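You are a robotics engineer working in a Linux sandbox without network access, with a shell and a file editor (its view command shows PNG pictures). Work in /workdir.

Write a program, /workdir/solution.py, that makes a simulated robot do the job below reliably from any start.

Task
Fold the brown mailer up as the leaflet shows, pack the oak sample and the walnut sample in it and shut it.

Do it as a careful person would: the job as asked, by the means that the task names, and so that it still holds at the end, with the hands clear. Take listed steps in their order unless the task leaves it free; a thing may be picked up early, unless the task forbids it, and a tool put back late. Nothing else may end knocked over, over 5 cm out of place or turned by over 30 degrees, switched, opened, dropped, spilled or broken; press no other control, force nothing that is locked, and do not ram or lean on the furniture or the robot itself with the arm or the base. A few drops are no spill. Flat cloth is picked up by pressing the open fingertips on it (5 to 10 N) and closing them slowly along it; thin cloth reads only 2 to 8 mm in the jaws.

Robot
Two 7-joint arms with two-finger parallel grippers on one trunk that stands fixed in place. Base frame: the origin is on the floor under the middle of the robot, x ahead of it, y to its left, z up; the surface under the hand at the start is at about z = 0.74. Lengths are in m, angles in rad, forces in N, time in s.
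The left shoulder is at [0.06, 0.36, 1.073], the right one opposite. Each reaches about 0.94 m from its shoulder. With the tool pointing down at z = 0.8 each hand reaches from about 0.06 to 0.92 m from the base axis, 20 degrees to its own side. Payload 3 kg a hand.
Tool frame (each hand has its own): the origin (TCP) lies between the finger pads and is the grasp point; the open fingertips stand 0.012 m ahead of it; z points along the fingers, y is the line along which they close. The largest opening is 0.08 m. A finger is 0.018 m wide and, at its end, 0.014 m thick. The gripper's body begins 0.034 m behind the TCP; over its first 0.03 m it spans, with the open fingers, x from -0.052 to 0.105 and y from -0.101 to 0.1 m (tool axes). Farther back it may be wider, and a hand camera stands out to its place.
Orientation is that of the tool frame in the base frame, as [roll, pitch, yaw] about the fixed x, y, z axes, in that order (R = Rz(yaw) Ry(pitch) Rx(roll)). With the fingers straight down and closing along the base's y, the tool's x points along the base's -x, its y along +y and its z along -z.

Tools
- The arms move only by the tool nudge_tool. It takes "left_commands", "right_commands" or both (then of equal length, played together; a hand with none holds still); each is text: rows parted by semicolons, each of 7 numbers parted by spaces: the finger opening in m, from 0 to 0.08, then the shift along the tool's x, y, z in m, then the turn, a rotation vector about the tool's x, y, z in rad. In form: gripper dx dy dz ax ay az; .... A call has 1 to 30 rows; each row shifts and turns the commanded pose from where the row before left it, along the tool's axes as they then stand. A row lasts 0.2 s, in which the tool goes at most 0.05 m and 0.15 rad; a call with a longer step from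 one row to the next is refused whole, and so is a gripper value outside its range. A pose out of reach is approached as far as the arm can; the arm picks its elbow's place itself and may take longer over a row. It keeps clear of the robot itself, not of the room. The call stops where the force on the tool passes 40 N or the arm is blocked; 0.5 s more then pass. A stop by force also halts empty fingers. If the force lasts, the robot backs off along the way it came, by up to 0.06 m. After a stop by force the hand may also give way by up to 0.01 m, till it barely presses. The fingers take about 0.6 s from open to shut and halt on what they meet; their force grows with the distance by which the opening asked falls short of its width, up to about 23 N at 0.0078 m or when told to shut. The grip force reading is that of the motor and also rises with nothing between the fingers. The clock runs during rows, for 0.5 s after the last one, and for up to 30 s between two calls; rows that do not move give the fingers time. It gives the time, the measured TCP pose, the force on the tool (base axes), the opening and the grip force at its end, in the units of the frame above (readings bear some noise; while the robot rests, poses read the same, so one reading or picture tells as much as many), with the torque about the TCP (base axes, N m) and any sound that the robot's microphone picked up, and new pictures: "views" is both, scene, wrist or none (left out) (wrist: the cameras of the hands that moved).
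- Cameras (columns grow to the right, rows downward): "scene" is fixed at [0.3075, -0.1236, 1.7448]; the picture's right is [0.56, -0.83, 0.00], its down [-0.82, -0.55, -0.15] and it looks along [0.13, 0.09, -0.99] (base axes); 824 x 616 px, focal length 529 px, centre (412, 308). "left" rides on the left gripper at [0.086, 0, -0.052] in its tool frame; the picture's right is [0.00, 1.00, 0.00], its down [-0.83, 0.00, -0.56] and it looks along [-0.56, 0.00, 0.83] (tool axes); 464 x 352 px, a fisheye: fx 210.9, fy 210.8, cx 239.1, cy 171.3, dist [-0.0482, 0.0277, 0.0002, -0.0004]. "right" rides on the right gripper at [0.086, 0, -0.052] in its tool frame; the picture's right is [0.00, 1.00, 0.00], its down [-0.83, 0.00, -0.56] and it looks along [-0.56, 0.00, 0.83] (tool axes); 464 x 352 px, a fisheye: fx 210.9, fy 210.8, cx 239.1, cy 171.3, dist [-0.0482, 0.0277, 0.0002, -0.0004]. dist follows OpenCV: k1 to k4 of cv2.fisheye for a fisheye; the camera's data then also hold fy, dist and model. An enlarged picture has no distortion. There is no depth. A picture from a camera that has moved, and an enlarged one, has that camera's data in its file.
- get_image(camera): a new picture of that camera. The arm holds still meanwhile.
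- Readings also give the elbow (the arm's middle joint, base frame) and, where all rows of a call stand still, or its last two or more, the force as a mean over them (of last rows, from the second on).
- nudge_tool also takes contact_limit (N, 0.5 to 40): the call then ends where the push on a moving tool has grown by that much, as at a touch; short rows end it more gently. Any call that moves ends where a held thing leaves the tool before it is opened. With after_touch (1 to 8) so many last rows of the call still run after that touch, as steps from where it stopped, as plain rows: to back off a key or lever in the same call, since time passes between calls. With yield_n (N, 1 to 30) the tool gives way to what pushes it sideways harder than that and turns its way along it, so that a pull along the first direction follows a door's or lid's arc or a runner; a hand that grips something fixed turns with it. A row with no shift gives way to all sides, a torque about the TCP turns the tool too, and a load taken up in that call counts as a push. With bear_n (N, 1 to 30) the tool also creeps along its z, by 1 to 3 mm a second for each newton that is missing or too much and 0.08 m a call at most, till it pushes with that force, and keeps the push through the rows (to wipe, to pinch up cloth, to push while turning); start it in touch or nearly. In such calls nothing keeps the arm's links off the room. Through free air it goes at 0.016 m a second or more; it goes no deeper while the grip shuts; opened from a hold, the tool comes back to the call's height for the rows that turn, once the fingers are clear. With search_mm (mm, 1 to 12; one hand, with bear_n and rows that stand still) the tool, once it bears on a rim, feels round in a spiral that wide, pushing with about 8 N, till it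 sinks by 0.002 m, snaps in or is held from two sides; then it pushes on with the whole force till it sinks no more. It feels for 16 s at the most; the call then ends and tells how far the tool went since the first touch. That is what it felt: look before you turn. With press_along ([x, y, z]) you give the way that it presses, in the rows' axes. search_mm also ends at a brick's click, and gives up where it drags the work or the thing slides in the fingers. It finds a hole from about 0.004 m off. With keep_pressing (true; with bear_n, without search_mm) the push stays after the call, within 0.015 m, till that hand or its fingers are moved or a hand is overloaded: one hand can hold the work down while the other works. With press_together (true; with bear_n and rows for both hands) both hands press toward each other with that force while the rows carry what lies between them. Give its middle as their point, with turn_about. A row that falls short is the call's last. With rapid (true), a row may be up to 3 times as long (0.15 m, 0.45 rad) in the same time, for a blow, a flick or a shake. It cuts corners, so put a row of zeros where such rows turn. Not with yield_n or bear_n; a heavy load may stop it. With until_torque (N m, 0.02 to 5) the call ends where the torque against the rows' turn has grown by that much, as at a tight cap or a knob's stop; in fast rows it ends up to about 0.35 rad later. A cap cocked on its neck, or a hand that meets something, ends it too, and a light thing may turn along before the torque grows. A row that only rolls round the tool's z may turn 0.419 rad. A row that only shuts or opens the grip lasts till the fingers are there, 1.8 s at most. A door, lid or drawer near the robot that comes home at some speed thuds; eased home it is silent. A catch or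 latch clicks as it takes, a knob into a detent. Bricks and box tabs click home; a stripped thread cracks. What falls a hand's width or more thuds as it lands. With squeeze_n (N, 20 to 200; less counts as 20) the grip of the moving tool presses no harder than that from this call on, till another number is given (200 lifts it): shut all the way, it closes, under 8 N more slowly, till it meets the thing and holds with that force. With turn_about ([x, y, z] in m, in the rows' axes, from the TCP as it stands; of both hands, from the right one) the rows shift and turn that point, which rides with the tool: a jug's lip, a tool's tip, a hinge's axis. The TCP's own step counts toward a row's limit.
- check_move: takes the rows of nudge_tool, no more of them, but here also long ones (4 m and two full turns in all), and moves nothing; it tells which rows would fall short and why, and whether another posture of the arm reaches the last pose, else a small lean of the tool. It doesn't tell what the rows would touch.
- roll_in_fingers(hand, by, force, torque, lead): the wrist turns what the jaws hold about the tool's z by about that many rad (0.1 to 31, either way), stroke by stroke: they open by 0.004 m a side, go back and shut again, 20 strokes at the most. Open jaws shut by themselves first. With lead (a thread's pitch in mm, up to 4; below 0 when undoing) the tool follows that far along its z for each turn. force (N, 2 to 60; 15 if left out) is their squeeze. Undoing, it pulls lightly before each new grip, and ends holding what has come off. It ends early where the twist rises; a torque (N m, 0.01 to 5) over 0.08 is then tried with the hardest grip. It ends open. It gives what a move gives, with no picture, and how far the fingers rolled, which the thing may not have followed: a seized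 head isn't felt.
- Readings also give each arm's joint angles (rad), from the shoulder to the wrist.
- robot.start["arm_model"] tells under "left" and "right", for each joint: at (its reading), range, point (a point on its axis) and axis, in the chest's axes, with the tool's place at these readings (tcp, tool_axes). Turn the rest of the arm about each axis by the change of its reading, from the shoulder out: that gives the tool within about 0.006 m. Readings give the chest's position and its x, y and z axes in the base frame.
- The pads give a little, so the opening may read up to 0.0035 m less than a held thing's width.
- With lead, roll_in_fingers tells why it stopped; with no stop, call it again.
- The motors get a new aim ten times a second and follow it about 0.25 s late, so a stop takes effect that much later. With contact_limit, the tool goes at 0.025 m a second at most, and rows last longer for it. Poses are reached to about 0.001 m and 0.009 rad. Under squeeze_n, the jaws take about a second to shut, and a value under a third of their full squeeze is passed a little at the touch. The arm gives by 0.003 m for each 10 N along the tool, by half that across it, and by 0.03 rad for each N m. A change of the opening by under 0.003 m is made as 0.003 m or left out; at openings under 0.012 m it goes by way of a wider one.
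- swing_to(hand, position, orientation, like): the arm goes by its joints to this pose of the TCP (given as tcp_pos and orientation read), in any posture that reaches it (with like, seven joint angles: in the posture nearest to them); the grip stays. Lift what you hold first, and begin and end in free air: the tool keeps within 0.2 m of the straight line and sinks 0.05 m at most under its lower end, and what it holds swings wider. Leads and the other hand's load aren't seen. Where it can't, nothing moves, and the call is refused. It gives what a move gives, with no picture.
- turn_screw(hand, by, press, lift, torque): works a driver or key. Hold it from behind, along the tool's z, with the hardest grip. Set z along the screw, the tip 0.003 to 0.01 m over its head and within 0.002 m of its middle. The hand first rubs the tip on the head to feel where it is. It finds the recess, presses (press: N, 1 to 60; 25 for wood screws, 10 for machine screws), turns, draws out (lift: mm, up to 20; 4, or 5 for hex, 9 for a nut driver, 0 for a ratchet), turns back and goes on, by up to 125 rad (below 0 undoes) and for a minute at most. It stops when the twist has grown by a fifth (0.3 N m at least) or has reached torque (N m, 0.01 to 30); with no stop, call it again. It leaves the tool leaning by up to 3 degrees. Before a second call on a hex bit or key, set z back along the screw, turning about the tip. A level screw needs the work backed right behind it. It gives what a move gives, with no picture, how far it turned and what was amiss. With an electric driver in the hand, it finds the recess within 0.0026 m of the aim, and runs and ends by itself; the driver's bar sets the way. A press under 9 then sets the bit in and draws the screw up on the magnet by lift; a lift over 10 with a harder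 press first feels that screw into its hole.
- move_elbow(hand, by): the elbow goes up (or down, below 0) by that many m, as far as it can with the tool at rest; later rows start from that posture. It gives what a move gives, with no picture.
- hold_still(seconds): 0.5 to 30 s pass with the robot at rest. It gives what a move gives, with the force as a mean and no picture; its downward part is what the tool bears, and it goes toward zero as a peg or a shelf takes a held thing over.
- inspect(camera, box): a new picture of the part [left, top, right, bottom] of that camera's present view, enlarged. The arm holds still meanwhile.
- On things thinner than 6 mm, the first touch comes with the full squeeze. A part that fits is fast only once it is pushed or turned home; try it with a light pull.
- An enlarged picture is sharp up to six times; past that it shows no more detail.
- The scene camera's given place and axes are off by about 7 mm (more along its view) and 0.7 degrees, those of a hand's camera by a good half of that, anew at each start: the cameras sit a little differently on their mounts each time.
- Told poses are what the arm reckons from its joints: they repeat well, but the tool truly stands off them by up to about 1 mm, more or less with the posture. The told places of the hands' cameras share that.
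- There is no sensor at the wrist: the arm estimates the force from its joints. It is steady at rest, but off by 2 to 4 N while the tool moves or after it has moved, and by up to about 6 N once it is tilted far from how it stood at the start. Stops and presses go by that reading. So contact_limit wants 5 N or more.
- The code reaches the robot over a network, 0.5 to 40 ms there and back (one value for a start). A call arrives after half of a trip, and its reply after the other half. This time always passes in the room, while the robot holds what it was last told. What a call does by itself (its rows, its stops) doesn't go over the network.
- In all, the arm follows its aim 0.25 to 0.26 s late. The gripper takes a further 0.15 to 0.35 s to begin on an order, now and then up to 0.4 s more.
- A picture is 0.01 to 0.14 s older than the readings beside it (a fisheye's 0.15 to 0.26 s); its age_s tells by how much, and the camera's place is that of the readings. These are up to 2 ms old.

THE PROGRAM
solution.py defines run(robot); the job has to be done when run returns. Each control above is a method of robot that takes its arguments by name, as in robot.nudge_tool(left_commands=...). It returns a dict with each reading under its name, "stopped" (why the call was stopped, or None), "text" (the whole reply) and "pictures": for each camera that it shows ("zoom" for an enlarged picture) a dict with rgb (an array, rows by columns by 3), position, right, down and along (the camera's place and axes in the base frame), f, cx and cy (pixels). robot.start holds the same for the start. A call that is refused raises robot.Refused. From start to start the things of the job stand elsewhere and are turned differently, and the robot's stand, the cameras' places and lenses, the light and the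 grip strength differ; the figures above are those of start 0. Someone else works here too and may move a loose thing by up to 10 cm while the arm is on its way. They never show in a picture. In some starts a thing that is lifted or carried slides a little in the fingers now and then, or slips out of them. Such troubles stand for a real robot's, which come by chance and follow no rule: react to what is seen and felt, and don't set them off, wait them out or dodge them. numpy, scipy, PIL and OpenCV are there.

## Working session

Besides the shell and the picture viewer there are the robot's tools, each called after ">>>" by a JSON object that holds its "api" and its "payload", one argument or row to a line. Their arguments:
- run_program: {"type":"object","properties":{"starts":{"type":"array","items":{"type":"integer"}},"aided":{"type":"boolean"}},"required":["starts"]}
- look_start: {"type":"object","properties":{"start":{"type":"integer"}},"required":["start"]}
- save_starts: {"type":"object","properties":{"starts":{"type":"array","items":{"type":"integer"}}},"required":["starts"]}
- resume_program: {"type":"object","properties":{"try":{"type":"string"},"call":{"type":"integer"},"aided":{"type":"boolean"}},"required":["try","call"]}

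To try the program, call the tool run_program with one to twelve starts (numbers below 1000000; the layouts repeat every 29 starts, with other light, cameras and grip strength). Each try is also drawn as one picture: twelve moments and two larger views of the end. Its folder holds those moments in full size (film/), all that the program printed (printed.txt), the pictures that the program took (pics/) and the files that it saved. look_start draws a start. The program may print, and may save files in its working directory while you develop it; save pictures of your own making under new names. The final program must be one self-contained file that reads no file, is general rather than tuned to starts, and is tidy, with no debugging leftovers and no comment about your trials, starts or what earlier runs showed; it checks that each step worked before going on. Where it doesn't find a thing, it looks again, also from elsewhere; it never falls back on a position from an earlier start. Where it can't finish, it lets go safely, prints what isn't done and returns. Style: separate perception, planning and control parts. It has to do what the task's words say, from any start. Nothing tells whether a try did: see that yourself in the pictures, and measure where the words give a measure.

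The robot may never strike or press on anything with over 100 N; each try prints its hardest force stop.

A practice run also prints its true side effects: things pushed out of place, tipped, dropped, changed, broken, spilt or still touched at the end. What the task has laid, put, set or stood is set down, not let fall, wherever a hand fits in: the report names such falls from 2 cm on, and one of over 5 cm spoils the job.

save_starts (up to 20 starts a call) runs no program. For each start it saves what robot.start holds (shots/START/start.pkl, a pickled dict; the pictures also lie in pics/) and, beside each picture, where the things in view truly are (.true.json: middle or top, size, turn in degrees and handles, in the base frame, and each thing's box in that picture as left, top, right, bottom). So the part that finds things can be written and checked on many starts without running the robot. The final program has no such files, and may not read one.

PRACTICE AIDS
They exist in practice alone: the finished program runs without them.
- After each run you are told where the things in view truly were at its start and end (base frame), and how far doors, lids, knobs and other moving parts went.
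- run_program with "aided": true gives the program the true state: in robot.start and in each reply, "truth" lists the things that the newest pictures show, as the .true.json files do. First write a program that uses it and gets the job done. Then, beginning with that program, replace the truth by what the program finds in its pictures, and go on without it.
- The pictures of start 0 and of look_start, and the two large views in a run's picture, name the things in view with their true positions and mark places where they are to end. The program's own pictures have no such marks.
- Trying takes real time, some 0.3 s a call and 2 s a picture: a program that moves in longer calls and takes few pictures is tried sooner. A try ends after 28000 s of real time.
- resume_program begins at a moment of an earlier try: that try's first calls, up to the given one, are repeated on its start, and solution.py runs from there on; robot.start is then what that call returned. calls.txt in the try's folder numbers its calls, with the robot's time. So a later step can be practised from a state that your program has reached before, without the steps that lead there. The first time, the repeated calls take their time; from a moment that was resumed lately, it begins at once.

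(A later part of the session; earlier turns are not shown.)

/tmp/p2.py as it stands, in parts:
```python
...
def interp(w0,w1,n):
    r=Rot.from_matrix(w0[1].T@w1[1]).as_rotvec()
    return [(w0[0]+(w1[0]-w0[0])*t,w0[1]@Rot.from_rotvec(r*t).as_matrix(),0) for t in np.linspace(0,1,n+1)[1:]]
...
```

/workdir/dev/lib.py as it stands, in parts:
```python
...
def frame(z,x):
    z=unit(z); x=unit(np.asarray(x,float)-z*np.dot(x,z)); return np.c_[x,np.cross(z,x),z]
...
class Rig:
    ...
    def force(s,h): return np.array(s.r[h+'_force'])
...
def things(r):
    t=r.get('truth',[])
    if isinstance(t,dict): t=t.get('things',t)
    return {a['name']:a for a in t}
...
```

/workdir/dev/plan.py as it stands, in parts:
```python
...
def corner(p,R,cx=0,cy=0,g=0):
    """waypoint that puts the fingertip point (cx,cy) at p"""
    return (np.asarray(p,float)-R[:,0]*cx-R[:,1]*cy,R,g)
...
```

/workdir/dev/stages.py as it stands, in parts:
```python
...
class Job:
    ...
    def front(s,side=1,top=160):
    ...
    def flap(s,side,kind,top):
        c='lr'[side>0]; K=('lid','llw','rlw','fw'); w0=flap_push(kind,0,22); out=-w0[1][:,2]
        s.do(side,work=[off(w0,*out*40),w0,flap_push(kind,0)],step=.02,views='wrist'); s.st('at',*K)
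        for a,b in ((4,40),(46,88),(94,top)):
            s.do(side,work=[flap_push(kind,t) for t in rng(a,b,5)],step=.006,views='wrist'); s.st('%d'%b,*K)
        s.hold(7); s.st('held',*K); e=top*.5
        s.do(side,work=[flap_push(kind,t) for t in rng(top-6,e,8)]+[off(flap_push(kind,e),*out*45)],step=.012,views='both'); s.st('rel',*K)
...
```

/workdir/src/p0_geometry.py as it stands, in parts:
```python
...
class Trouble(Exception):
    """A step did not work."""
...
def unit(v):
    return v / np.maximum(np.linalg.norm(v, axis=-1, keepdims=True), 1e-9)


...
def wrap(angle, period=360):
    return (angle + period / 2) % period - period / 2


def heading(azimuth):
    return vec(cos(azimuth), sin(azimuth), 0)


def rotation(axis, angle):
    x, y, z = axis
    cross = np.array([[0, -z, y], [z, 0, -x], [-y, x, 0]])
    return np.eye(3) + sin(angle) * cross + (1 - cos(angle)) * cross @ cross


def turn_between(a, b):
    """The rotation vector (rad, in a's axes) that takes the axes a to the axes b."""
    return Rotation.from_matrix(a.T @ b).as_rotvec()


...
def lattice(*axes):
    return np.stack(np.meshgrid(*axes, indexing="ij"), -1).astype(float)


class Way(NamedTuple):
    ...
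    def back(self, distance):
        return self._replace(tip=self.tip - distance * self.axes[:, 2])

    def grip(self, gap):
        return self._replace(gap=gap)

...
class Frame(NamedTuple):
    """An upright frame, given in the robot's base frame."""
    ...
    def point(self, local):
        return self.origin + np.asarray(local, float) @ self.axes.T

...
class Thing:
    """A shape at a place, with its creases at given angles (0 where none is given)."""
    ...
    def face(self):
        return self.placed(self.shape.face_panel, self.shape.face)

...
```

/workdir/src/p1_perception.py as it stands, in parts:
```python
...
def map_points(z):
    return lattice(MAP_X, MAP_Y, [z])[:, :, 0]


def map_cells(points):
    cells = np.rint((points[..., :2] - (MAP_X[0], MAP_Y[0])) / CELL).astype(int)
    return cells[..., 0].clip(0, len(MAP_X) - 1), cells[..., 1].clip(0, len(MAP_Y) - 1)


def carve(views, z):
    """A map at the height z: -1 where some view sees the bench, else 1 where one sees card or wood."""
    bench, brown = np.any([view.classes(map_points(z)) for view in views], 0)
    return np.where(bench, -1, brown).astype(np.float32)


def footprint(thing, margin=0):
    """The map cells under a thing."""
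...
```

```bash
cd /workdir/src
cat > p2_hinges.py <<'E'


def read_hinge(thing, views, hinge, angles):
    """The thing with this hinge at the one of the angles that agrees best with the views."""
    return thing
E
cat > p3_paths.py <<'E'


# ======================================================================================
# Planning: the hands' poses for each fold, in the mailer's frame, for a worker on the right
# ======================================================================================

FINGER_X, FINGER_Y = 9, 14                  # half a fingertip's width, and its thickness
MID = CARD / 2
LID_HINGE = vec(0, 57.5, 62.5)
LID, TUCK = 109.6, 53.9                     # their lengths


def ramp(x, xs, ys):
    return float(np.interp(x, xs, ys))


def leaning(angle, toward, camera):
    """The axes of a hand that leans toward one azimuth, with its camera on the side of another."""
    upright = np.c_[heading(camera), heading(camera - 90), -Z]
    return rotation(heading(toward + 90), angle) @ upright


def by_corner(point, axes, x=0, y=0, gap=0):
    """The pose that puts the spot (x, y) of the fingertips' end on the point."""
    return Way(point - axes[:, 0] * x - axes[:, 1] * y, axes, gap)


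def by_back(point, axes, direction, gap=0):
    """The end of the finger's back that looks along the direction is on the point."""
    return by_corner(point, axes, 0, (FINGER_Y + gap / 2) * np.sign(axes[:, 1] @ direction), gap)


def by_lead(point, axes, direction, gap=0):
    """The fingertip corner that stands out farthest along the direction is on the point."""
    x, y, _ = np.sign(direction @ axes)
    return by_corner(point, axes, FINGER_X * x, (FINGER_Y + gap / 2) * y, gap)


def standing(u, v, axes, gap):
    """The fingertips stand on the flat card."""
    return Way(vec(u, v, by_lead(CARD * Z, axes, -Z, gap).tip[2]), axes, gap)


def chain(hinge, outward, lengths, angles):
    """The end of a row of panels, the last one's direction and the normal of its inner face."""
    slopes = np.cumsum(angles)
    end = hinge + sum(length * (outward * cos(slope) + Z * sin(slope)) for length, slope in zip(lengths, slopes))
    return end, outward * cos(slopes[-1]) + Z * sin(slopes[-1]), Z * cos(slopes[-1]) - outward * sin(slopes[-1])


def past_edge(axes, along, turned):
    """The way in which a fingertip overlaps an edge: along the finger at first, then down the panel's face."""
    share = ramp(turned, (0, 15), (0, 1))
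    return (1 - share) * axes[:, 2] - share * along


def lip(hinge, outward, length, angle, preload, lean):
    """A finger's back presses on a free edge and lifts it by friction."""
    end, along, normal = chain(hinge, outward, [length], [angle])
    axes = leaning(lean, -90 * outward[1], 0)
    return by_back(end + MID * normal - preload * along + CARD * axes[:, 2], axes, -outward)


def side_hold(u, v=0, gap=70):
    """The open fingers pin a flat panel on the left."""
    return standing(-u, v, leaning(20, 180, 180), gap)


def wall_grip(u, z, angle, lean, gap):
    """The jaws stand round the front wall."""
    along = vec(0, -cos(angle), sin(angle))
    return Way(vec(u, -56.5, MID) + (z - MID) * along, rotation(X, 90 - angle) @ leaning(lean, 0, 0), gap)


DRAG_SPOT = vec(0, 50, CARD)
BASE_HOLD = standing(-25, 15, leaning(42, 90, -90), 0)
FRONT_HINGE = vec(42, -56.5, MID)


def front_lip(angle, preload):
    return lip(FRONT_HINGE, -Y, 60.3, angle, preload, 10)


def front_push(angle, preload=5, overlap=0):
    """The finger gets under the front wall's edge and pushes it over."""
    axes = leaning(ramp(angle, (50, 100, 130, 145), (0, 33, 33, 26)), -90, 0)
    end, along, normal = chain(FRONT_HINGE, -Y, [60.3], [angle])
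    on_edge = end - preload * along + overlap * axes[:, 2]
    on_face = FRONT_HINGE + ramp(angle, (75, 130), (50, 48)) * along
    share = ramp(angle, (62, 75), (0, 1))
    return by_back((1 - share) * on_edge + share * on_face - MID * normal, axes, Y)


def tuck_lip(angle, preload):
    return lip(vec(25, 227.1, MID), Y, TUCK, angle, preload, 14)


def back_chain(u, angles, length=61 + LID + TUCK):
    """A point on the back wall, lid and tuck flap, so far along them."""
    lengths = np.clip(length - vec(0, 61, 61 + LID), 0, (61, LID, TUCK))
    return chain(vec(u, 56.5, MID), Y, lengths, angles)


def back_hook(angle, preload, overlap=11, gap=36):
    """The outer finger's pad lifts the tuck flap's edge, and the lid and back wall with it."""
    axes = leaning(10, 90, 0)
    end, _, normal = back_chain(0, (angle, ramp(angle, (0, 12, 25), (0, 13, 20)), ramp(angle, (0, 5, 15), (17, 26, 29))))
    return by_corner(end - MID * normal - preload * Y + overlap * axes[:, 2], axes, 0, -gap / 2, gap)


def back_pinch(angle, gap=0):
    """The jaws hold the tuck flap while the back wall stands at this angle."""
    lid, slope = ramp(angle, (24, 70), (20, 14)), ramp(angle, (24, 60, 110), (80, 90, 104))
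    end, along, _ = back_chain(0, (angle, lid, slope - angle - lid))
    return Way(end - 15 * along, leaning(90 - slope, 90, 0), gap)


def back_push(angle, preload=0):
    """The fingertips push from behind, ever nearer to the back wall's crease."""
    angles = angle, ramp(angle, (50, 110, 140, 160), (10, 14, 8, 0)), ramp(angle, (50, 110, 140), (3, 10, 0))
    lean = ramp(angle, (70, 140, 165), (28, 25, 12))
    if angle <= 90:
        end, along, normal = back_chain(15, angles)
        end = end - preload * Y + 20 * past_edge(leaning(lean, 90, -90), along, sum(angles) + lean - 85)
    else:
        end, _, normal = back_chain(15, angles, ramp(angle, (90, 130, 160), (204.5, 94.5, 56.5)))
    axes = rotation(Y, 12) @ leaning(lean, 90, -90)
    return by_corner(end - MID * normal, axes, FINGER_X, ramp(angle, (100, 130), (0, -FINGER_Y * np.sign(axes[2, 1]))))


def back_ear(angle):
    """One open finger turns the back ear in, while the hand turns with it."""
    gap, turn = 72, min(angle, 90)
    axes = rotation(Z, -turn) @ leaning(ramp(angle, (15, 60, 100, 146), (28, 16, 16, 21)), 0, 0)
    crease = vec(89.8, ramp(angle, (0, 90, 110, 146), (62, 58.5, 59, 62.5)), ramp(angle, (90, 146), (31, 36)))
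    touch = crease + ramp(angle, (90, 150), (32, 42)) * heading(-angle) + MID * heading(90 - angle)
    return Way(touch + FINGER_X * heading(-turn) - gap / 2 * heading(90 - turn), axes, gap)


def front_ear(angle):
    axes = rotation(X, ramp(angle, (0, 90, 140), (8, 0, -6))) @ leaning(17, 0, -90)
    radius, x = (ramp(angle, (0, 90), (42, 40)), -1) if angle <= 90 else (ramp(angle, (90, 146), (22, 32)), 1)
    touch = vec(89.8, -58.3, 29) + radius * heading(angle) + MID * heading(angle - 90)
    return by_corner(touch, axes, FINGER_X * x, FINGER_Y)


def lid_nudge(v):
    """The fingers stand behind the upright tuck flap."""
    return Way(vec(40, v, 205), leaning(0, 0, -90), 0)


def side_push(outer, roll, preload, overlap, lean, gap=0, v=-2):
    """A finger's back bears on the side wall's end; roll is the sum of the two creases over the outer wall."""
    end, along, normal = chain(vec(93.3, v, MID), X, (61, 6.8, 57.7), (outer, .6 * roll, .4 * roll))
    axes = leaning(lean, 180, -90)
    touch = end + ramp(outer + roll, (20, 60), (MID, -MID)) * normal - preload * along
    return by_back(touch + overlap * past_edge(axes, along, outer + roll - lean - 75), axes, -X, gap)


def side_lip(roll, preload):
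    return side_push(roll / 10, roll, preload, ramp(roll, (30, 50), (CARD, 6)), 12)


def side_lift(outer):
    return side_push(outer, ramp(outer, (0, 15, 70, 91), (22, 31, 34, 40)), 0, ramp(outer, (45, 70, 91), (12, 22, 19)),
                     ramp(outer, (0, 15, 35, 65, 85), (-15, -28, -28, -10, 0)),
                     ramp(outer, (40, 86), (0, 60)), ramp(outer, (30, 80), (-2, -9)))


def side_roll(roll):
    return side_push(91, roll, 0, ramp(roll, (40, 90), (18, 6)), 0, 60, -9)


def straddle(u, z, gap):
    """One finger is outside the side wall, the other within the box."""
    return Way(vec(u, -9, z), leaning(0, 0, -90), gap)


def lid_axes(angle):
    """The direction of the lid or tuck flap, by its angle from the upright, and its outer normal."""
    return vec(0, -sin(angle), cos(angle)), vec(0, cos(angle), sin(angle))


def wing_push(angle, clearance=0):
    """The front finger folds the wing while the rear one stays behind the lid."""
    along, normal = lid_axes(7)
    radius = ramp(angle, (110, 150), (41, 37))
    out = radius * cos(angle) + MID * sin(angle) + FINGER_X * sin(20)
    pad = radius * sin(angle) - MID * cos(angle) - ramp(angle, (72, 98), (FINGER_Y, 0)) - clearance
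    gap = max(pad + 2.5, 0)
    return Way(LID_HINGE + 58 * along + (82 + out) * X + (gap / 2 - pad) * normal, rotation(X, 7) @ leaning(70, 0, 180), gap)


BACK_STOP = by_lead(vec(-68, 58, 48), leaning(44, 150, 140), -Y, 80)


def on_tuck(lid, tuck, distance):
    """A point of the tuck flap's outer face, so far from its crease."""
    along, normal = lid_axes(lid + tuck)
    return LID_HINGE - 15 * X + LID * lid_axes(lid)[0] + distance * along + MID * normal


def tuck_press(lid, tuck):
    """The shut fingertips bear on the tuck flap's free edge, later on its face."""
    tip = on_tuck(lid, tuck, TUCK) if lid + tuck < 90 else on_tuck(lid, tuck, TUCK - FINGER_Y) - FINGER_Y * Y
    return Way(tip, leaning(0, 0, 0), 0)


def tuck_fork(lid, tuck, lean, gap):
    """The front fingertip rests on the tuck flap, the rear one stands behind the lid."""
    edge = FINGER_Y if lid + tuck - lean < 90 else 0
    return by_corner(on_tuck(lid, tuck, 30 + edge), leaning(lean, -90, 0), 0, gap / 2 + edge, gap)


def lid_press(lid, gap=66):
    """The rear fingertip rests on the lid."""
    return by_corner(on_tuck(lid, 0, -30), leaning(32, -90, 0), 0, -gap / 2, gap)


GRIP_OFFSET = 24                            # a sample is held so far from its middle


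def sample_grip(place, offset):
    """The jaws stand round a sample, toward that one of its ends which is nearer to the front."""
    azimuth = wrap(place.yaw + 90, 180) - 90
    return Way(place.origin + offset * heading(azimuth) + 9 * Z, leaning(4, azimuth, azimuth), 66)


def sample_carry(u, v, z, gap=0):
    return Way(vec(u, v, z), leaning(4, -90, -90), gap)
E
cat > p4_places.py <<'E'


# ======================================================================================
# Planning: where on the bench to work
# ======================================================================================

class Bench:
    """Maps of how far each cell lies inside the bench's edges, and how far from any fixed obstacle."""

    def __init__(self, views, things):
        z = things[0].frame.origin[2]
        free = cv2.morphologyEx(np.uint8(carve(views, z) < 0), cv2.MORPH_OPEN, np.ones((3, 3), np.uint8))
        for thing in things:
            free |= footprint(thing, 20)
        free = cv2.morphologyEx(free, cv2.MORPH_CLOSE, np.ones((3, 3), np.uint8))
        labels = cv2.connectedComponents(free)[1]
        free = labels == labels[map_cells(things[0].frame.origin)]
        top = self.hull(free & (carve(views, z) < 0))
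        toward_robot = top.copy()
        toward_robot[0, abs(MAP_Y) < 150] = True
        self.inside = self.depth(top)
        self.room = self.depth(free | (~top & ((self.inside > -45) | self.hull(toward_robot))))

    @staticmethod
    def hull(mask):
        filled = np.zeros(mask.shape, np.uint8)
        return cv2.fillConvexPoly(filled, cv2.convexHull(cv2.findNonZero(np.uint8(mask))), 1) > 0

    @staticmethod
    def depth(mask):
        inner, outer = (cv2.distanceTransform(np.uint8(m), cv2.DIST_L2, 5) for m in (mask, ~mask))
        return (inner - outer) * CELL


def spread_out(points, places):
    """The map cells of the mailer-frame points, for each of the places (x, y, yaw)."""
    places = np.asarray(places, float)[..., None, :]
    u, v = np.asarray(points, float)[:, :2].T
    c, s = cos(places[..., 2]), sin(places[..., 2])
    return map_cells(np.stack([places[..., 0] + c * u - s * v, places[..., 1] + s * u + c * v], -1))


def both_sides(*points):
    return np.array([(side * u, v) for u, v in points for side in (-1, 1)], float)


class Site(NamedTuple):
    """What a part of the work needs of its place, as points in the mailer's frame."""
    best: tuple             # the x, y and yaw that suit the arms, and how far each may stray
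    slack: tuple
    borne: np.ndarray       # these must be over the bench
    low: np.ndarray         # these must be clear of the samples
    wide: np.ndarray        # and these too of all else


BLANK = Thing(MAILER, Frame(np.zeros(3), 0)).rim()[::4, :2]
FLAT_SITE = Site((420, 100, -88), (70, 50, 9), both_sides((185, -60), (185, 60), (85, -85), (60, 300)),
                 np.r_[BLANK, both_sides((45, 315), (75, -165))],
                 np.array([(-45, 350), (0, 350), (45, 350), (290, -25), (290, 25)], float))
BOX_SITE = Site((520, 60, -90), (35, 55, 8), both_sides((235, -60), (235, 60)),
                np.r_[BLANK[abs(BLANK[:, 1]) < 60], both_sides((262, 0), (200, 110), (200, -110), (180, 180))],
                np.r_[both_sides((290, -30), (290, 30), (345, -25), (345, 25)), [(-150, 205), (-70, 205)]])


def shortfall(field, points, places, margin):
    return np.maximum(margin - field[spread_out(points, places)].min(-1), 0)


def sample_room(sample):
    return Bench.depth(~footprint(sample))


def choose_place(bench, samples, site):
    """The x, y and yaw that best suit the arms, the bench and the samples."""
    places = lattice(range(330, 640, 10), range(-80, 260, 10), range(-104, -55, 4)).reshape(-1, 3)
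    cost = (((places - site.best) / site.slack) ** 2).sum(1)
    cost += (shortfall(bench.inside, site.borne, places, 5) / 3) ** 2
    cost += (shortfall(bench.room, np.r_[site.low, site.wide], places, 15) / 3) ** 2
    for sample in samples:
        cost += .7 * (shortfall(sample_room(sample), site.low, places, 20) > 0)
    return places[cost.argmin()]


def place_of(frame):
    return vec(*frame.origin[:2], frame.yaw)


def slide(corners, step=6):
    """Places along a route through the corners, on which the drag spot goes in straight lines."""
    def spot_offset(yaw):
        return vec(*(rotation(Z, yaw) @ DRAG_SPOT)[:2], 0)

    spots, route = [corner + spot_offset(corner[2]) for corner in corners], []
    for a, b in zip(spots, spots[1:]):
        count = int(max(np.linalg.norm((b - a)[:2]), 2 * abs(b - a)[2]) / step) + 2
        route += [spot - spot_offset(spot[2]) for spot in np.linspace(a, b, count)[1:]]
    return np.array(route)


def choose_route(bench, samples, start, goal):
    """Corners of a route for the flat blank: straight, or with the turn made at a roomier spot."""
    turn = wrap(goal[2] - start[2])
    options = []
    for yaw in [start[2] + turn] + [start[2] + turn - 360 * np.sign(turn)] * int(abs(turn) > 135):
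        end = vec(*goal[:2], yaw)
        options.append([start, end])
        for spot in lattice(range(340, 640, 20), range(0, 300, 30)).reshape(-1, 2):
            ends = [vec(*spot - (rotation(Z, a) @ DRAG_SPOT)[:2], a) for a in (start[2], yaw)]
            options.append([start, *ends, end])
    rooms = [sample_room(sample) for sample in samples]

    def cost(corners):
        route = slide(corners, 15)
        lack = shortfall(bench.room, BLANK, route, 15) + shortfall(bench.inside, [DRAG_SPOT], route, 90)
        return len(route) + (lack ** 2).sum() + sum(25 * shortfall(room, BLANK, route, 15).any() for room in rooms)

    return min(options, key=cost)


def swept(points, places):
    mask = np.zeros((len(MAP_X), len(MAP_Y)), bool)
    mask[spread_out(points, places)] = True
    return mask


def choose_parking(bench, sample, others, work_area):
    """The nearest spot at the right that is clear of the work, with a free way to it."""
    points = map_points(sample.frame.origin[2])
    lack = [85 - Bench.depth(~work_area), 80 - bench.room, 60 - bench.inside, points[..., 1],
            np.linalg.norm(points[..., :2] - (60, -360), axis=-1) - 760, 340 - points[..., 0],
            *(85 - sample_room(other) for other in others)]
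    way = sample.frame.origin + np.linspace(0, 1, 8)[1:, None, None, None] * (points - sample.frame.origin)
    lack.append(55 - bench.room[map_cells(way)].min(0))
    cost = np.linalg.norm(points - sample.frame.origin, axis=-1) + (np.maximum(lack, 0) ** 2).sum(0)
    return points[np.unravel_index(cost.argmin(), cost.shape)]


# ======================================================================================
# Planning: the arms' postures
# ======================================================================================

TIP = 12                                    # the fingertips stand so far ahead of the TCP


class Arm:
    """The kinematics of one arm."""

    def __init__(self, start, hand):
        model, chest = start["arm_model"][hand], np.array(start["chest axes"])
        self.side = -1 if hand == "left" else 1
        self.zero, self.limits = np.array(model["at"]), np.array(model["range"])
        self.pivots = (np.array(model["point"]) @ chest + start["chest position"]) * 1000
        self.axes = unit(np.array(model["axis"]) @ chest)
        self.tool = Rotation.from_matrix((np.array(model["tool_axes"]) @ chest).T).as_matrix()
        self.tip = (np.array(model["tcp"]) @ chest + start["chest position"]) * 1000 + TIP * self.tool[:, 2]

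    def forward(self, joints):
        """The fingertips' place, the tool's axes, and the joints' pivots and axes."""
        turn, shift, pivots, axes = np.eye(3), np.zeros(3), [], []
        for pivot, axis, angle in zip(self.pivots, self.axes, np.degrees(joints - self.zero)):
            pivots.append(turn @ pivot + shift)
            axes.append(turn @ axis)
            turn = turn @ rotation(axis, angle)
            shift = pivots[-1] - turn @ pivot
        return turn @ self.tip + shift, turn @ self.tool, np.array(pivots), np.array(axes)

    def track(self, way, joints, like=None):
        """The joints that reach the pose by the least motion, or nearest to like, and the error left."""
        for count in range(60):
            tip, tool, pivots, axes = self.forward(joints)
            error = np.r_[way.tip - tip, 300 * tool @ turn_between(tool, way.axes)]
            jacobian = np.r_[np.cross(axes, tip - pivots).T, 300 * axes.T]
            inverse = jacobian.T @ np.linalg.inv(jacobian @ jacobian.T + 10 * np.eye(6))
            step = inverse @ error
            if like is not None and count < 50:
                step += (np.eye(7) - inverse @ jacobian) @ (vec(.3, .1, .3, .1, .5, .1, 0) * (like - joints))
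            elif abs(error).max() < .05:
                break
            joints = np.clip(joints + step * .3 / max(abs(step).max(), .3), *self.limits.T)
        return joints, np.linalg.norm(error)

    def posture(self, way, elbow):
        """The joints for a pose, with the elbow swung outward by about so many rad."""
        wrist = way.tip - 212 * way.axes[:, 2] - self.pivots[0]
        azimuth = self.side * np.arctan2(wrist[1], wrist[0])
        roll, middle = azimuth - self.side * np.arctan2(way.axes[1, 0], way.axes[0, 0]), self.limits[6].mean()
        like = vec(azimuth - elbow, .3, elbow, 2.2, 0, .7, middle + wrap(roll - middle, 2 * np.pi))
        return self.track(way, like, like)[0]

    def prepare(self, entry, ways, elbow):
        """The joints at the entry pose from which the ways can be followed, well off the joints' ends."""
        def trial(change):
            first = joints = self.posture(ways[0], elbow + change)
            merit = .12
            for way in ways:
                joints, error = self.track(way, joints)
                merit = min(merit, abs(joints[:, None] - self.limits).min() - (error > 1) * error / 50)
            return merit - .05 * abs(change), first

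        merit, joints = trial(0)
        if merit < .12:
            joints = max((trial(change) for change in (0, -.2, .2, -.4, .4, -.6)), key=lambda found: found[0])[1]
        for share in np.linspace(0, 1, 8)[1:]:
            joints = self.track(entry._replace(tip=ways[0].tip + share * (entry.tip - ways[0].tip)), joints)[0]
        return joints
E
cat > p5_control.py <<'E'


# ======================================================================================
# Control
# ======================================================================================

STIFFNESS = 3.3                             # N for each mm by which a hand is held off its aim


class Rig:
    """Moves the hands through poses in the base frame."""

    def __init__(self, robot):
        self.robot, self.reading, self.clicks = robot, robot.start, 0
        self.aim = {hand: self.measured(hand) for hand in HANDS}

    def measured(self, hand):
        axes = Rotation.from_euler("xyz", self.reading[hand + "_orientation"]).as_matrix()
        tip = np.array(self.reading[hand + "_tcp_pos"]) * 1000 + TIP * axes[:, 2]
        return Way(tip, axes, float(np.clip(self.width(hand), 0, 80)))

    def width(self, hand):
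        return self.reading[hand + "_gripper_width"] * 1000

    def lift_force(self, hand):
        return self.reading[hand + "_force"][2]

    def settle(self, hand):
        """After a stop, a swing or a release, the robot goes on from where the hand stands."""
        self.aim[hand] = self.measured(hand).grip(self.aim[hand].gap)

    def call(self, control, **arguments):
        try:
            self.reading = control(**arguments)
        except self.robot.Refused as refusal:
            raise Trouble(f"the robot refused: {refusal}")
        self.clicks += sum(line.count("click") for line in self.reading["text"].splitlines() if line.startswith("heard"))
        return self.reading["stopped"]

    def rows(self, paths, step):
        """The paths cut into rows of equal count; None in a path, or its end, holds that hand still."""
        rows = {hand: [self.aim[hand]] for hand in paths}
        for index in range(max(map(len, paths.values()))):
            legs = {}
            for hand, path in paths.items():
                a = rows[hand][-1]
                b = path[index] if index < len(path) and path[index] is not None else a
                legs[hand] = a, b, turn_between(a.axes, b.axes)
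            count = max(max(np.linalg.norm(b.back(TIP).tip - a.back(TIP).tip) / step, np.linalg.norm(turn) / .135)
                        for a, b, turn in legs.values())
            for hand, (a, b, turn) in legs.items():
                for share in np.linspace(0, 1, max(int(np.ceil(count - 1e-6)), 1) + 1)[1:]:
                    axes = a.axes @ Rotation.from_rotvec(turn * share).as_matrix()
                    rows[hand].append(Way(a.tip + share * (b.tip - a.tip), axes, b.gap))
        return {hand: ways[1:] for hand, ways in rows.items()}

    def commands(self, hand, ways):
        lines = []
        for a, b in zip([self.aim[hand], *ways], ways):
            shift = (b.back(TIP).tip - a.back(TIP).tip) @ a.axes
            lines.append(" ".join(f"{x:.6f}" for x in (b.gap / 1000, *shift / 1000, *turn_between(a.axes, b.axes))))
        return ";".join(lines)

    def move(self, paths, step=40, carrying=False, **options):
        """Follow the paths, by at most step a row. A card that slips out of the jaws does not end the move."""
        rows = self.rows(paths, step)
        while any(rows.values()):
            stop = self.call(self.robot.nudge_tool, **options,
                             **{hand + "_commands": self.commands(hand, ways[:30]) for hand, ways in rows.items()})
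            if stop:
                done = int(stop.split("row")[1].split()[0].strip(":,")) - 1 if "row" in stop else 0
                paths = {hand: rows[hand][done:] if hand in rows else [self.aim[hand]] for hand in HANDS}
                for hand in rows:
                    self.aim[hand] = self.aim[hand].grip(rows[hand][done].gap)
                for hand in HANDS:
                    self.settle(hand)
                if carrying or "left the tool" not in stop:
                    raise Trouble(stop)
                rows = self.rows(paths, 40)
                continue
            for hand, ways in rows.items():
                self.aim[hand], rows[hand] = ways[:30][-1], ways[30:]
            if "out of reach" in self.reading["text"]:
                for hand in rows:
                    self.settle(hand)
                raise Trouble("a pose was out of reach")

    def set_gap(self, hand, gap):
        self.move({hand: [self.aim[hand].grip(gap)] * 4})

    def release(self, hand, gap):
        self.set_gap(hand, gap)
        self.settle(hand)

    def swing(self, hand, way, joints):
        stop = self.call(self.robot.swing_to, hand=hand, position=(way.back(TIP).tip / 1000).tolist(),
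                         orientation=Rotation.from_matrix(way.axes).as_euler("xyz").tolist(), like=joints.tolist())
        self.settle(hand)
        if stop:
            raise Trouble(stop)

    def press(self, hand, way, force):
        """Come down slowly from just above the pose till the fingertips push with this force."""
        idle, depth = self.lift_force(hand), force / STIFFNESS
        self.move({hand: [way.up(-depth)]}, step=2)
        felt = self.lift_force(hand) - idle
        if felt < 1:
            raise Trouble("the fingers met nothing")
        if felt < force - 4:
            self.move({hand: [way.up(-depth - (force - felt) / STIFFNESS)]}, step=2)

    def wait(self, seconds):
        self.call(self.robot.hold_still, seconds=seconds)
E
grep -rh "left the tool" /workdir/runs/*/printed.txt | sort | uniq -c | head -5; grep -rh -i "heard" /workdir/runs/*/printed.txt | cut -c1-200| sort | uniq -c | head
```

```text
      1 STOP stopped in row 1 (right hand): the held thing left the tool; the commanded pose is now the measured one
      1 STOP stopped in row 2 (right hand): the held thing left the tool; the commanded pose is now the measured one
      1 STOP stopped in row 3 (right hand): the held thing left the tool; the commanded pose is now the measured one
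      1 STOP stopped in row 8 (right hand): the held thing left the tool; the commanded pose is now the measured one
      1 left the tool, row 5
      1 0.0095 ['heard: click, click']
```

```bash
cd /workdir; ls; ls src dev; wc -l src/* dev/*.py
```

```text
dev
pics
runs
shots
solution.py
src
start0
dev:
__pycache__
arm.py
fake.py
final.py
geo.py
lay.py
lib.py
load.py
mont.py
plan.py
rect.py
stages.py

src:
p0_geometry.py
p1_perception.py
p2_hinges.py
p3_paths.py
p4_places.py
p5_control.py
   256 src/p0_geometry.py
   208 src/p1_perception.py
     5 src/p2_hinges.py
   230 src/p3_paths.py
   205 src/p4_places.py
   113 src/p5_control.py
    40 dev/arm.py
    57 dev/fake.py
   464 dev/final.py
    91 dev/geo.py
    12 dev/lay.py
   118 dev/lib.py
    11 dev/load.py
    11 dev/mont.py
   213 dev/plan.py
    13 dev/rect.py
   317 dev/stages.py
  2364 total
```

```bash
cd /workdir; cat src/p0_geometry.py
```

```text
"""Fold a one-piece mailer, pack two wood samples in it and shut it.

Lengths are in mm and angles in degrees, except in what is said to the robot.
The mailer's frame has its origin on the bench under the middle of the base panel;
u points to the right, v toward the lid and z up.
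"""
from typing import NamedTuple

import cv2
import numpy as np
from scipy.spatial.transform import Rotation

HANDS = ("left", "right")
X, Y, Z = np.eye(3)


class Trouble(Exception):
    """A step did not work."""


# ======================================================================================
# Geometry
# ======================================================================================

def vec(*values):
    return np.array(values, float)


def unit(v):
    return v / np.maximum(np.linalg.norm(v, axis=-1, keepdims=True), 1e-9)


def dot(a, b):
    return (a * b).sum(-1)


def sin(angle):
    return np.sin(np.radians(angle))


def cos(angle):
    return np.cos(np.radians(angle))


def wrap(angle, period=360):
    return (angle + period / 2) % period - period / 2


def heading(azimuth):
    return vec(cos(azimuth), sin(azimuth), 0)


def rotation(axis, angle):
    x, y, z = axis
    cross = np.array([[0, -z, y], [z, 0, -x], [-y, x, 0]])
    return np.eye(3) + sin(angle) * cross + (1 - cos(angle)) * cross @ cross


def turn_between(a, b):
    """The rotation vector (rad, in a's axes) that takes the axes a to the axes b."""
    return Rotation.from_matrix(a.T @ b).as_rotvec()


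def span(first, last, step):
    """Even steps of at most the given size, both ends included."""
    return np.linspace(first, last, int(np.ceil(abs(last - first) / step)) + 1)


def lattice(*axes):
    return np.stack(np.meshgrid(*axes, indexing="ij"), -1).astype(float)


class Way(NamedTuple):
    """A hand's pose: the point between the fingertips, the tool's axes and the jaws' gap."""
    tip: np.ndarray
    axes: np.ndarray
    gap: float

    def shifted(self, u=0, v=0, z=0):
        return self._replace(tip=self.tip + (u, v, z))

    def up(self, z):
        return self.shifted(z=z)

    def back(self, distance):
        return self._replace(tip=self.tip - distance * self.axes[:, 2])

    def grip(self, gap):
        return self._replace(gap=gap)

    def on_side(self, side):
        """The pose itself for side 1, its mirror image about u = 0 for side -1."""
        mirror = vec(side, 1, 1)
        return Way(self.tip * mirror, mirror[:, None] * self.axes * (1, side, 1), self.gap)


class Frame(NamedTuple):
    """An upright frame, given in the robot's base frame."""
    origin: np.ndarray
    yaw: float

    @property
    def axes(self):
        return rotation(Z, self.yaw)

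    def point(self, local):
        return self.origin + np.asarray(local, float) @ self.axes.T

    def local(self, point):
        return (point - self.origin) @ self.axes

    def out(self, way):
        return Way(self.point(way.tip), self.axes @ way.axes, way.gap)

    def into(self, way):
        return Way(self.local(way.tip), self.axes.T @ way.axes, way.gap)

    def distance(self, other):
        return np.linalg.norm(self.origin[:2] - other.origin[:2])


# ======================================================================================
# Models of the mailer and the samples
# ======================================================================================

class Panel(NamedTuple):
    """A convex slab as it lies in the flat, with the crease that joins it to its parent."""
    outline: list
    parent: str = None
    pivot: tuple = None
    axis: np.ndarray = None


class Shape:
    """Slabs of one thickness, with points along their rims and on their faces."""

    def __init__(self, panels, thickness, spacing):
        self.panels, self.names, self.thickness = panels, list(panels), thickness
        sides = max(len(panel.outline) for panel in panels.values())
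        planes, rim, face = [], [], []
        for index, panel in enumerate(panels.values()):
            corners = np.array([(u, v, thickness / 2) for u, v in panel.outline], float)
            edges = np.roll(corners, -1, 0) - corners
            normals = unit(np.cross(edges, Z))
            normals *= np.sign(dot(normals, corners - corners.mean(0)))[:, None]
            bounds = np.c_[normals, dot(normals, corners)]
            planes.append([*np.resize(bounds, (sides, 4)), (0, 0, 1, thickness), (0, 0, -1, 0)])
            for corner, edge, normal in zip(corners, edges, normals):
                count = max(1, round(np.linalg.norm(edge) / spacing))
                rim += [(index, *corner + edge * (i + .5) / count, *normal) for i in range(count)]
            low, high = corners.min(0) + 4, corners.max(0) - 4
            grid = lattice(*(span(low[i], high[i], 2 * spacing) for i in (0, 1)), [thickness / 2])
            face += [(index, *p) for p in grid.reshape(-1, 3) if (normals @ p - bounds[:, 3]).max() < -2]
        rim, face = np.array(rim), np.array(face)
        self.planes = np.array(planes)
        self.rim_panel, self.rim, self.rim_normal = rim[:, 0].astype(int), rim[:, 1:4], rim[:, 4:]
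        self.face_panel, self.face = face[:, 0].astype(int), face[:, 1:]

    def carried_by(self, hinge):
        """Which panels turn with this hinge."""
        carried = {}
        for name, panel in self.panels.items():
            carried[name] = name == hinge or carried.get(panel.parent, False)
        return np.array(list(carried.values()))


class Thing:
    """A shape at a place, with its creases at given angles (0 where none is given)."""

    def __init__(self, shape, frame, angles=()):
        self.shape, self.frame, self.angles = shape, frame, dict(angles)
        axes, origins = {None: frame.axes}, {None: frame.origin}
        for name, panel in shape.panels.items():
            axes[name], origins[name] = axes[panel.parent], origins[panel.parent]
            if self.angles.get(name):
                turn, pivot = rotation(panel.axis, self.angles[name]), vec(*panel.pivot, shape.thickness / 2)
                origins[name] = origins[name] + axes[name] @ (pivot - turn @ pivot)
                axes[name] = axes[name] @ turn
        self.axes = np.array([axes[name] for name in shape.names])
        self.origins = np.array([origins[name] for name in shape.names])

    def at(self, frame):
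        return Thing(self.shape, frame, self.angles)

    def folded(self, angles):
        return Thing(self.shape, self.frame, {**self.angles, **angles})

    def angle(self, hinge):
        return self.angles.get(hinge, 0)

    def turned(self, panels, vectors):
        return np.einsum("nij,nj->ni", self.axes[panels], vectors)

    def placed(self, panels, points):
        return self.turned(panels, points) + self.origins[panels]

    def rim(self):
        return self.placed(self.shape.rim_panel, self.shape.rim)

    def face(self):
        return self.placed(self.shape.face_panel, self.shape.face)

    def hinge(self, name):
        """A point on the crease and its direction."""
        index, panel = self.shape.names.index(name), self.shape.panels[name]
        pivot = vec(*panel.pivot, self.shape.thickness / 2)
        return self.axes[index] @ pivot + self.origins[index], self.axes[index] @ panel.axis

    def first_hit(self, eye, points):
        """Where each line of sight first meets the thing: 1 at its point, infinity if nowhere."""
        normals = np.einsum("kij,kmj->kmi", self.axes, self.shape.planes[..., :3])
        height = self.shape.planes[..., 3] + dot(normals, (self.origins - eye)[:, None])
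        rate = np.einsum("kmi,ni->nkm", normals, points - eye, optimize=True) + 1e-9
        crossing = height / rate
        enter = np.where(rate < 0, crossing, 0).max(-1)
        leave = np.where(rate > 0, crossing, np.inf).min(-1)
        return np.where(enter < leave, enter, np.inf).min(-1)


def rectangle(us, vs):
    return [(us[0], vs[0]), (us[1], vs[0]), (us[1], vs[1]), (us[0], vs[1])]


def mailer_panels():
    def flipped(outline, u, v=1):
        return [(a * u, b * v) for a, b in outline]

    ear = [(89.8, 114.5), (116.3, 112.7), (141.6, 98.3), (141.6, 63), (138, 58.7), (89.8, 58.5)]
    wing = [(82, 119), (89.7, 120.7), (96, 123), (106.8, 130.6), (116, 140), (133, 165.4), (133, 201.3), (82, 220)]
    tuck = [(77, 227.1), (77, 257), (75.6, 267), (71, 274), (63.5, 279), (55, 281)]
    inner = [(161.1, 53.2), (161.1, -53.2), (218.8, -50.3), (218.8, 50.3)]
    tab = [(218.8, 17.5), (222, 20.5), (222, 38), (218.8, 41)]
    panels = {
        "base": Panel(rectangle((-93.3, 93.3), (-56.5, 56.5))),
        "front wall": Panel(rectangle((-89.7, 89.7), (-116.8, -56.5)), "base", (0, -56.5), -X),
        "back wall": Panel(rectangle((-89.7, 89.7), (56.5, 117.5)), "base", (0, 56.5), X),
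        "lid": Panel(rectangle((-82.4, 82.4), (117.5, 227.1)), "back wall", (0, 117.5), X),
        "tuck flap": Panel(tuck + flipped(tuck, -1)[::-1], "lid", (0, 227.1), X),
    }
    for side, word in ((-1, "left"), (1, "right")):
        for name, outline, parent, crease in (
                ("front ear", flipped(ear, 1, -1), "front wall", 89.8),
                ("back ear", ear, "back wall", 89.8),
                ("wing", wing, "lid", 82),
                ("outer wall", rectangle((93.3, 154.3), (-57.6, 57.6)), "base", 93.3),
                ("wall top", rectangle((154.3, 161.1), (-53.5, 53.5)), f"{word} outer wall", 154.3),
                ("inner wall", inner, f"{word} wall top", 161.1),
                ("back tab", tab, f"{word} inner wall", 218.8),
                ("front tab", flipped(tab, 1, -1), f"{word} inner wall", 218.8)):
            panels[f"{word} {name}"] = Panel(flipped(outline, side), parent, (crease * side, 0), -Y * side)
    return panels


CARD = 3
MAILER = Shape(mailer_panels(), CARD, 8)
SAMPLE = Shape({"block": Panel(rectangle((-47.5, 47.5), (-25, 25)))}, 17, 4)
```

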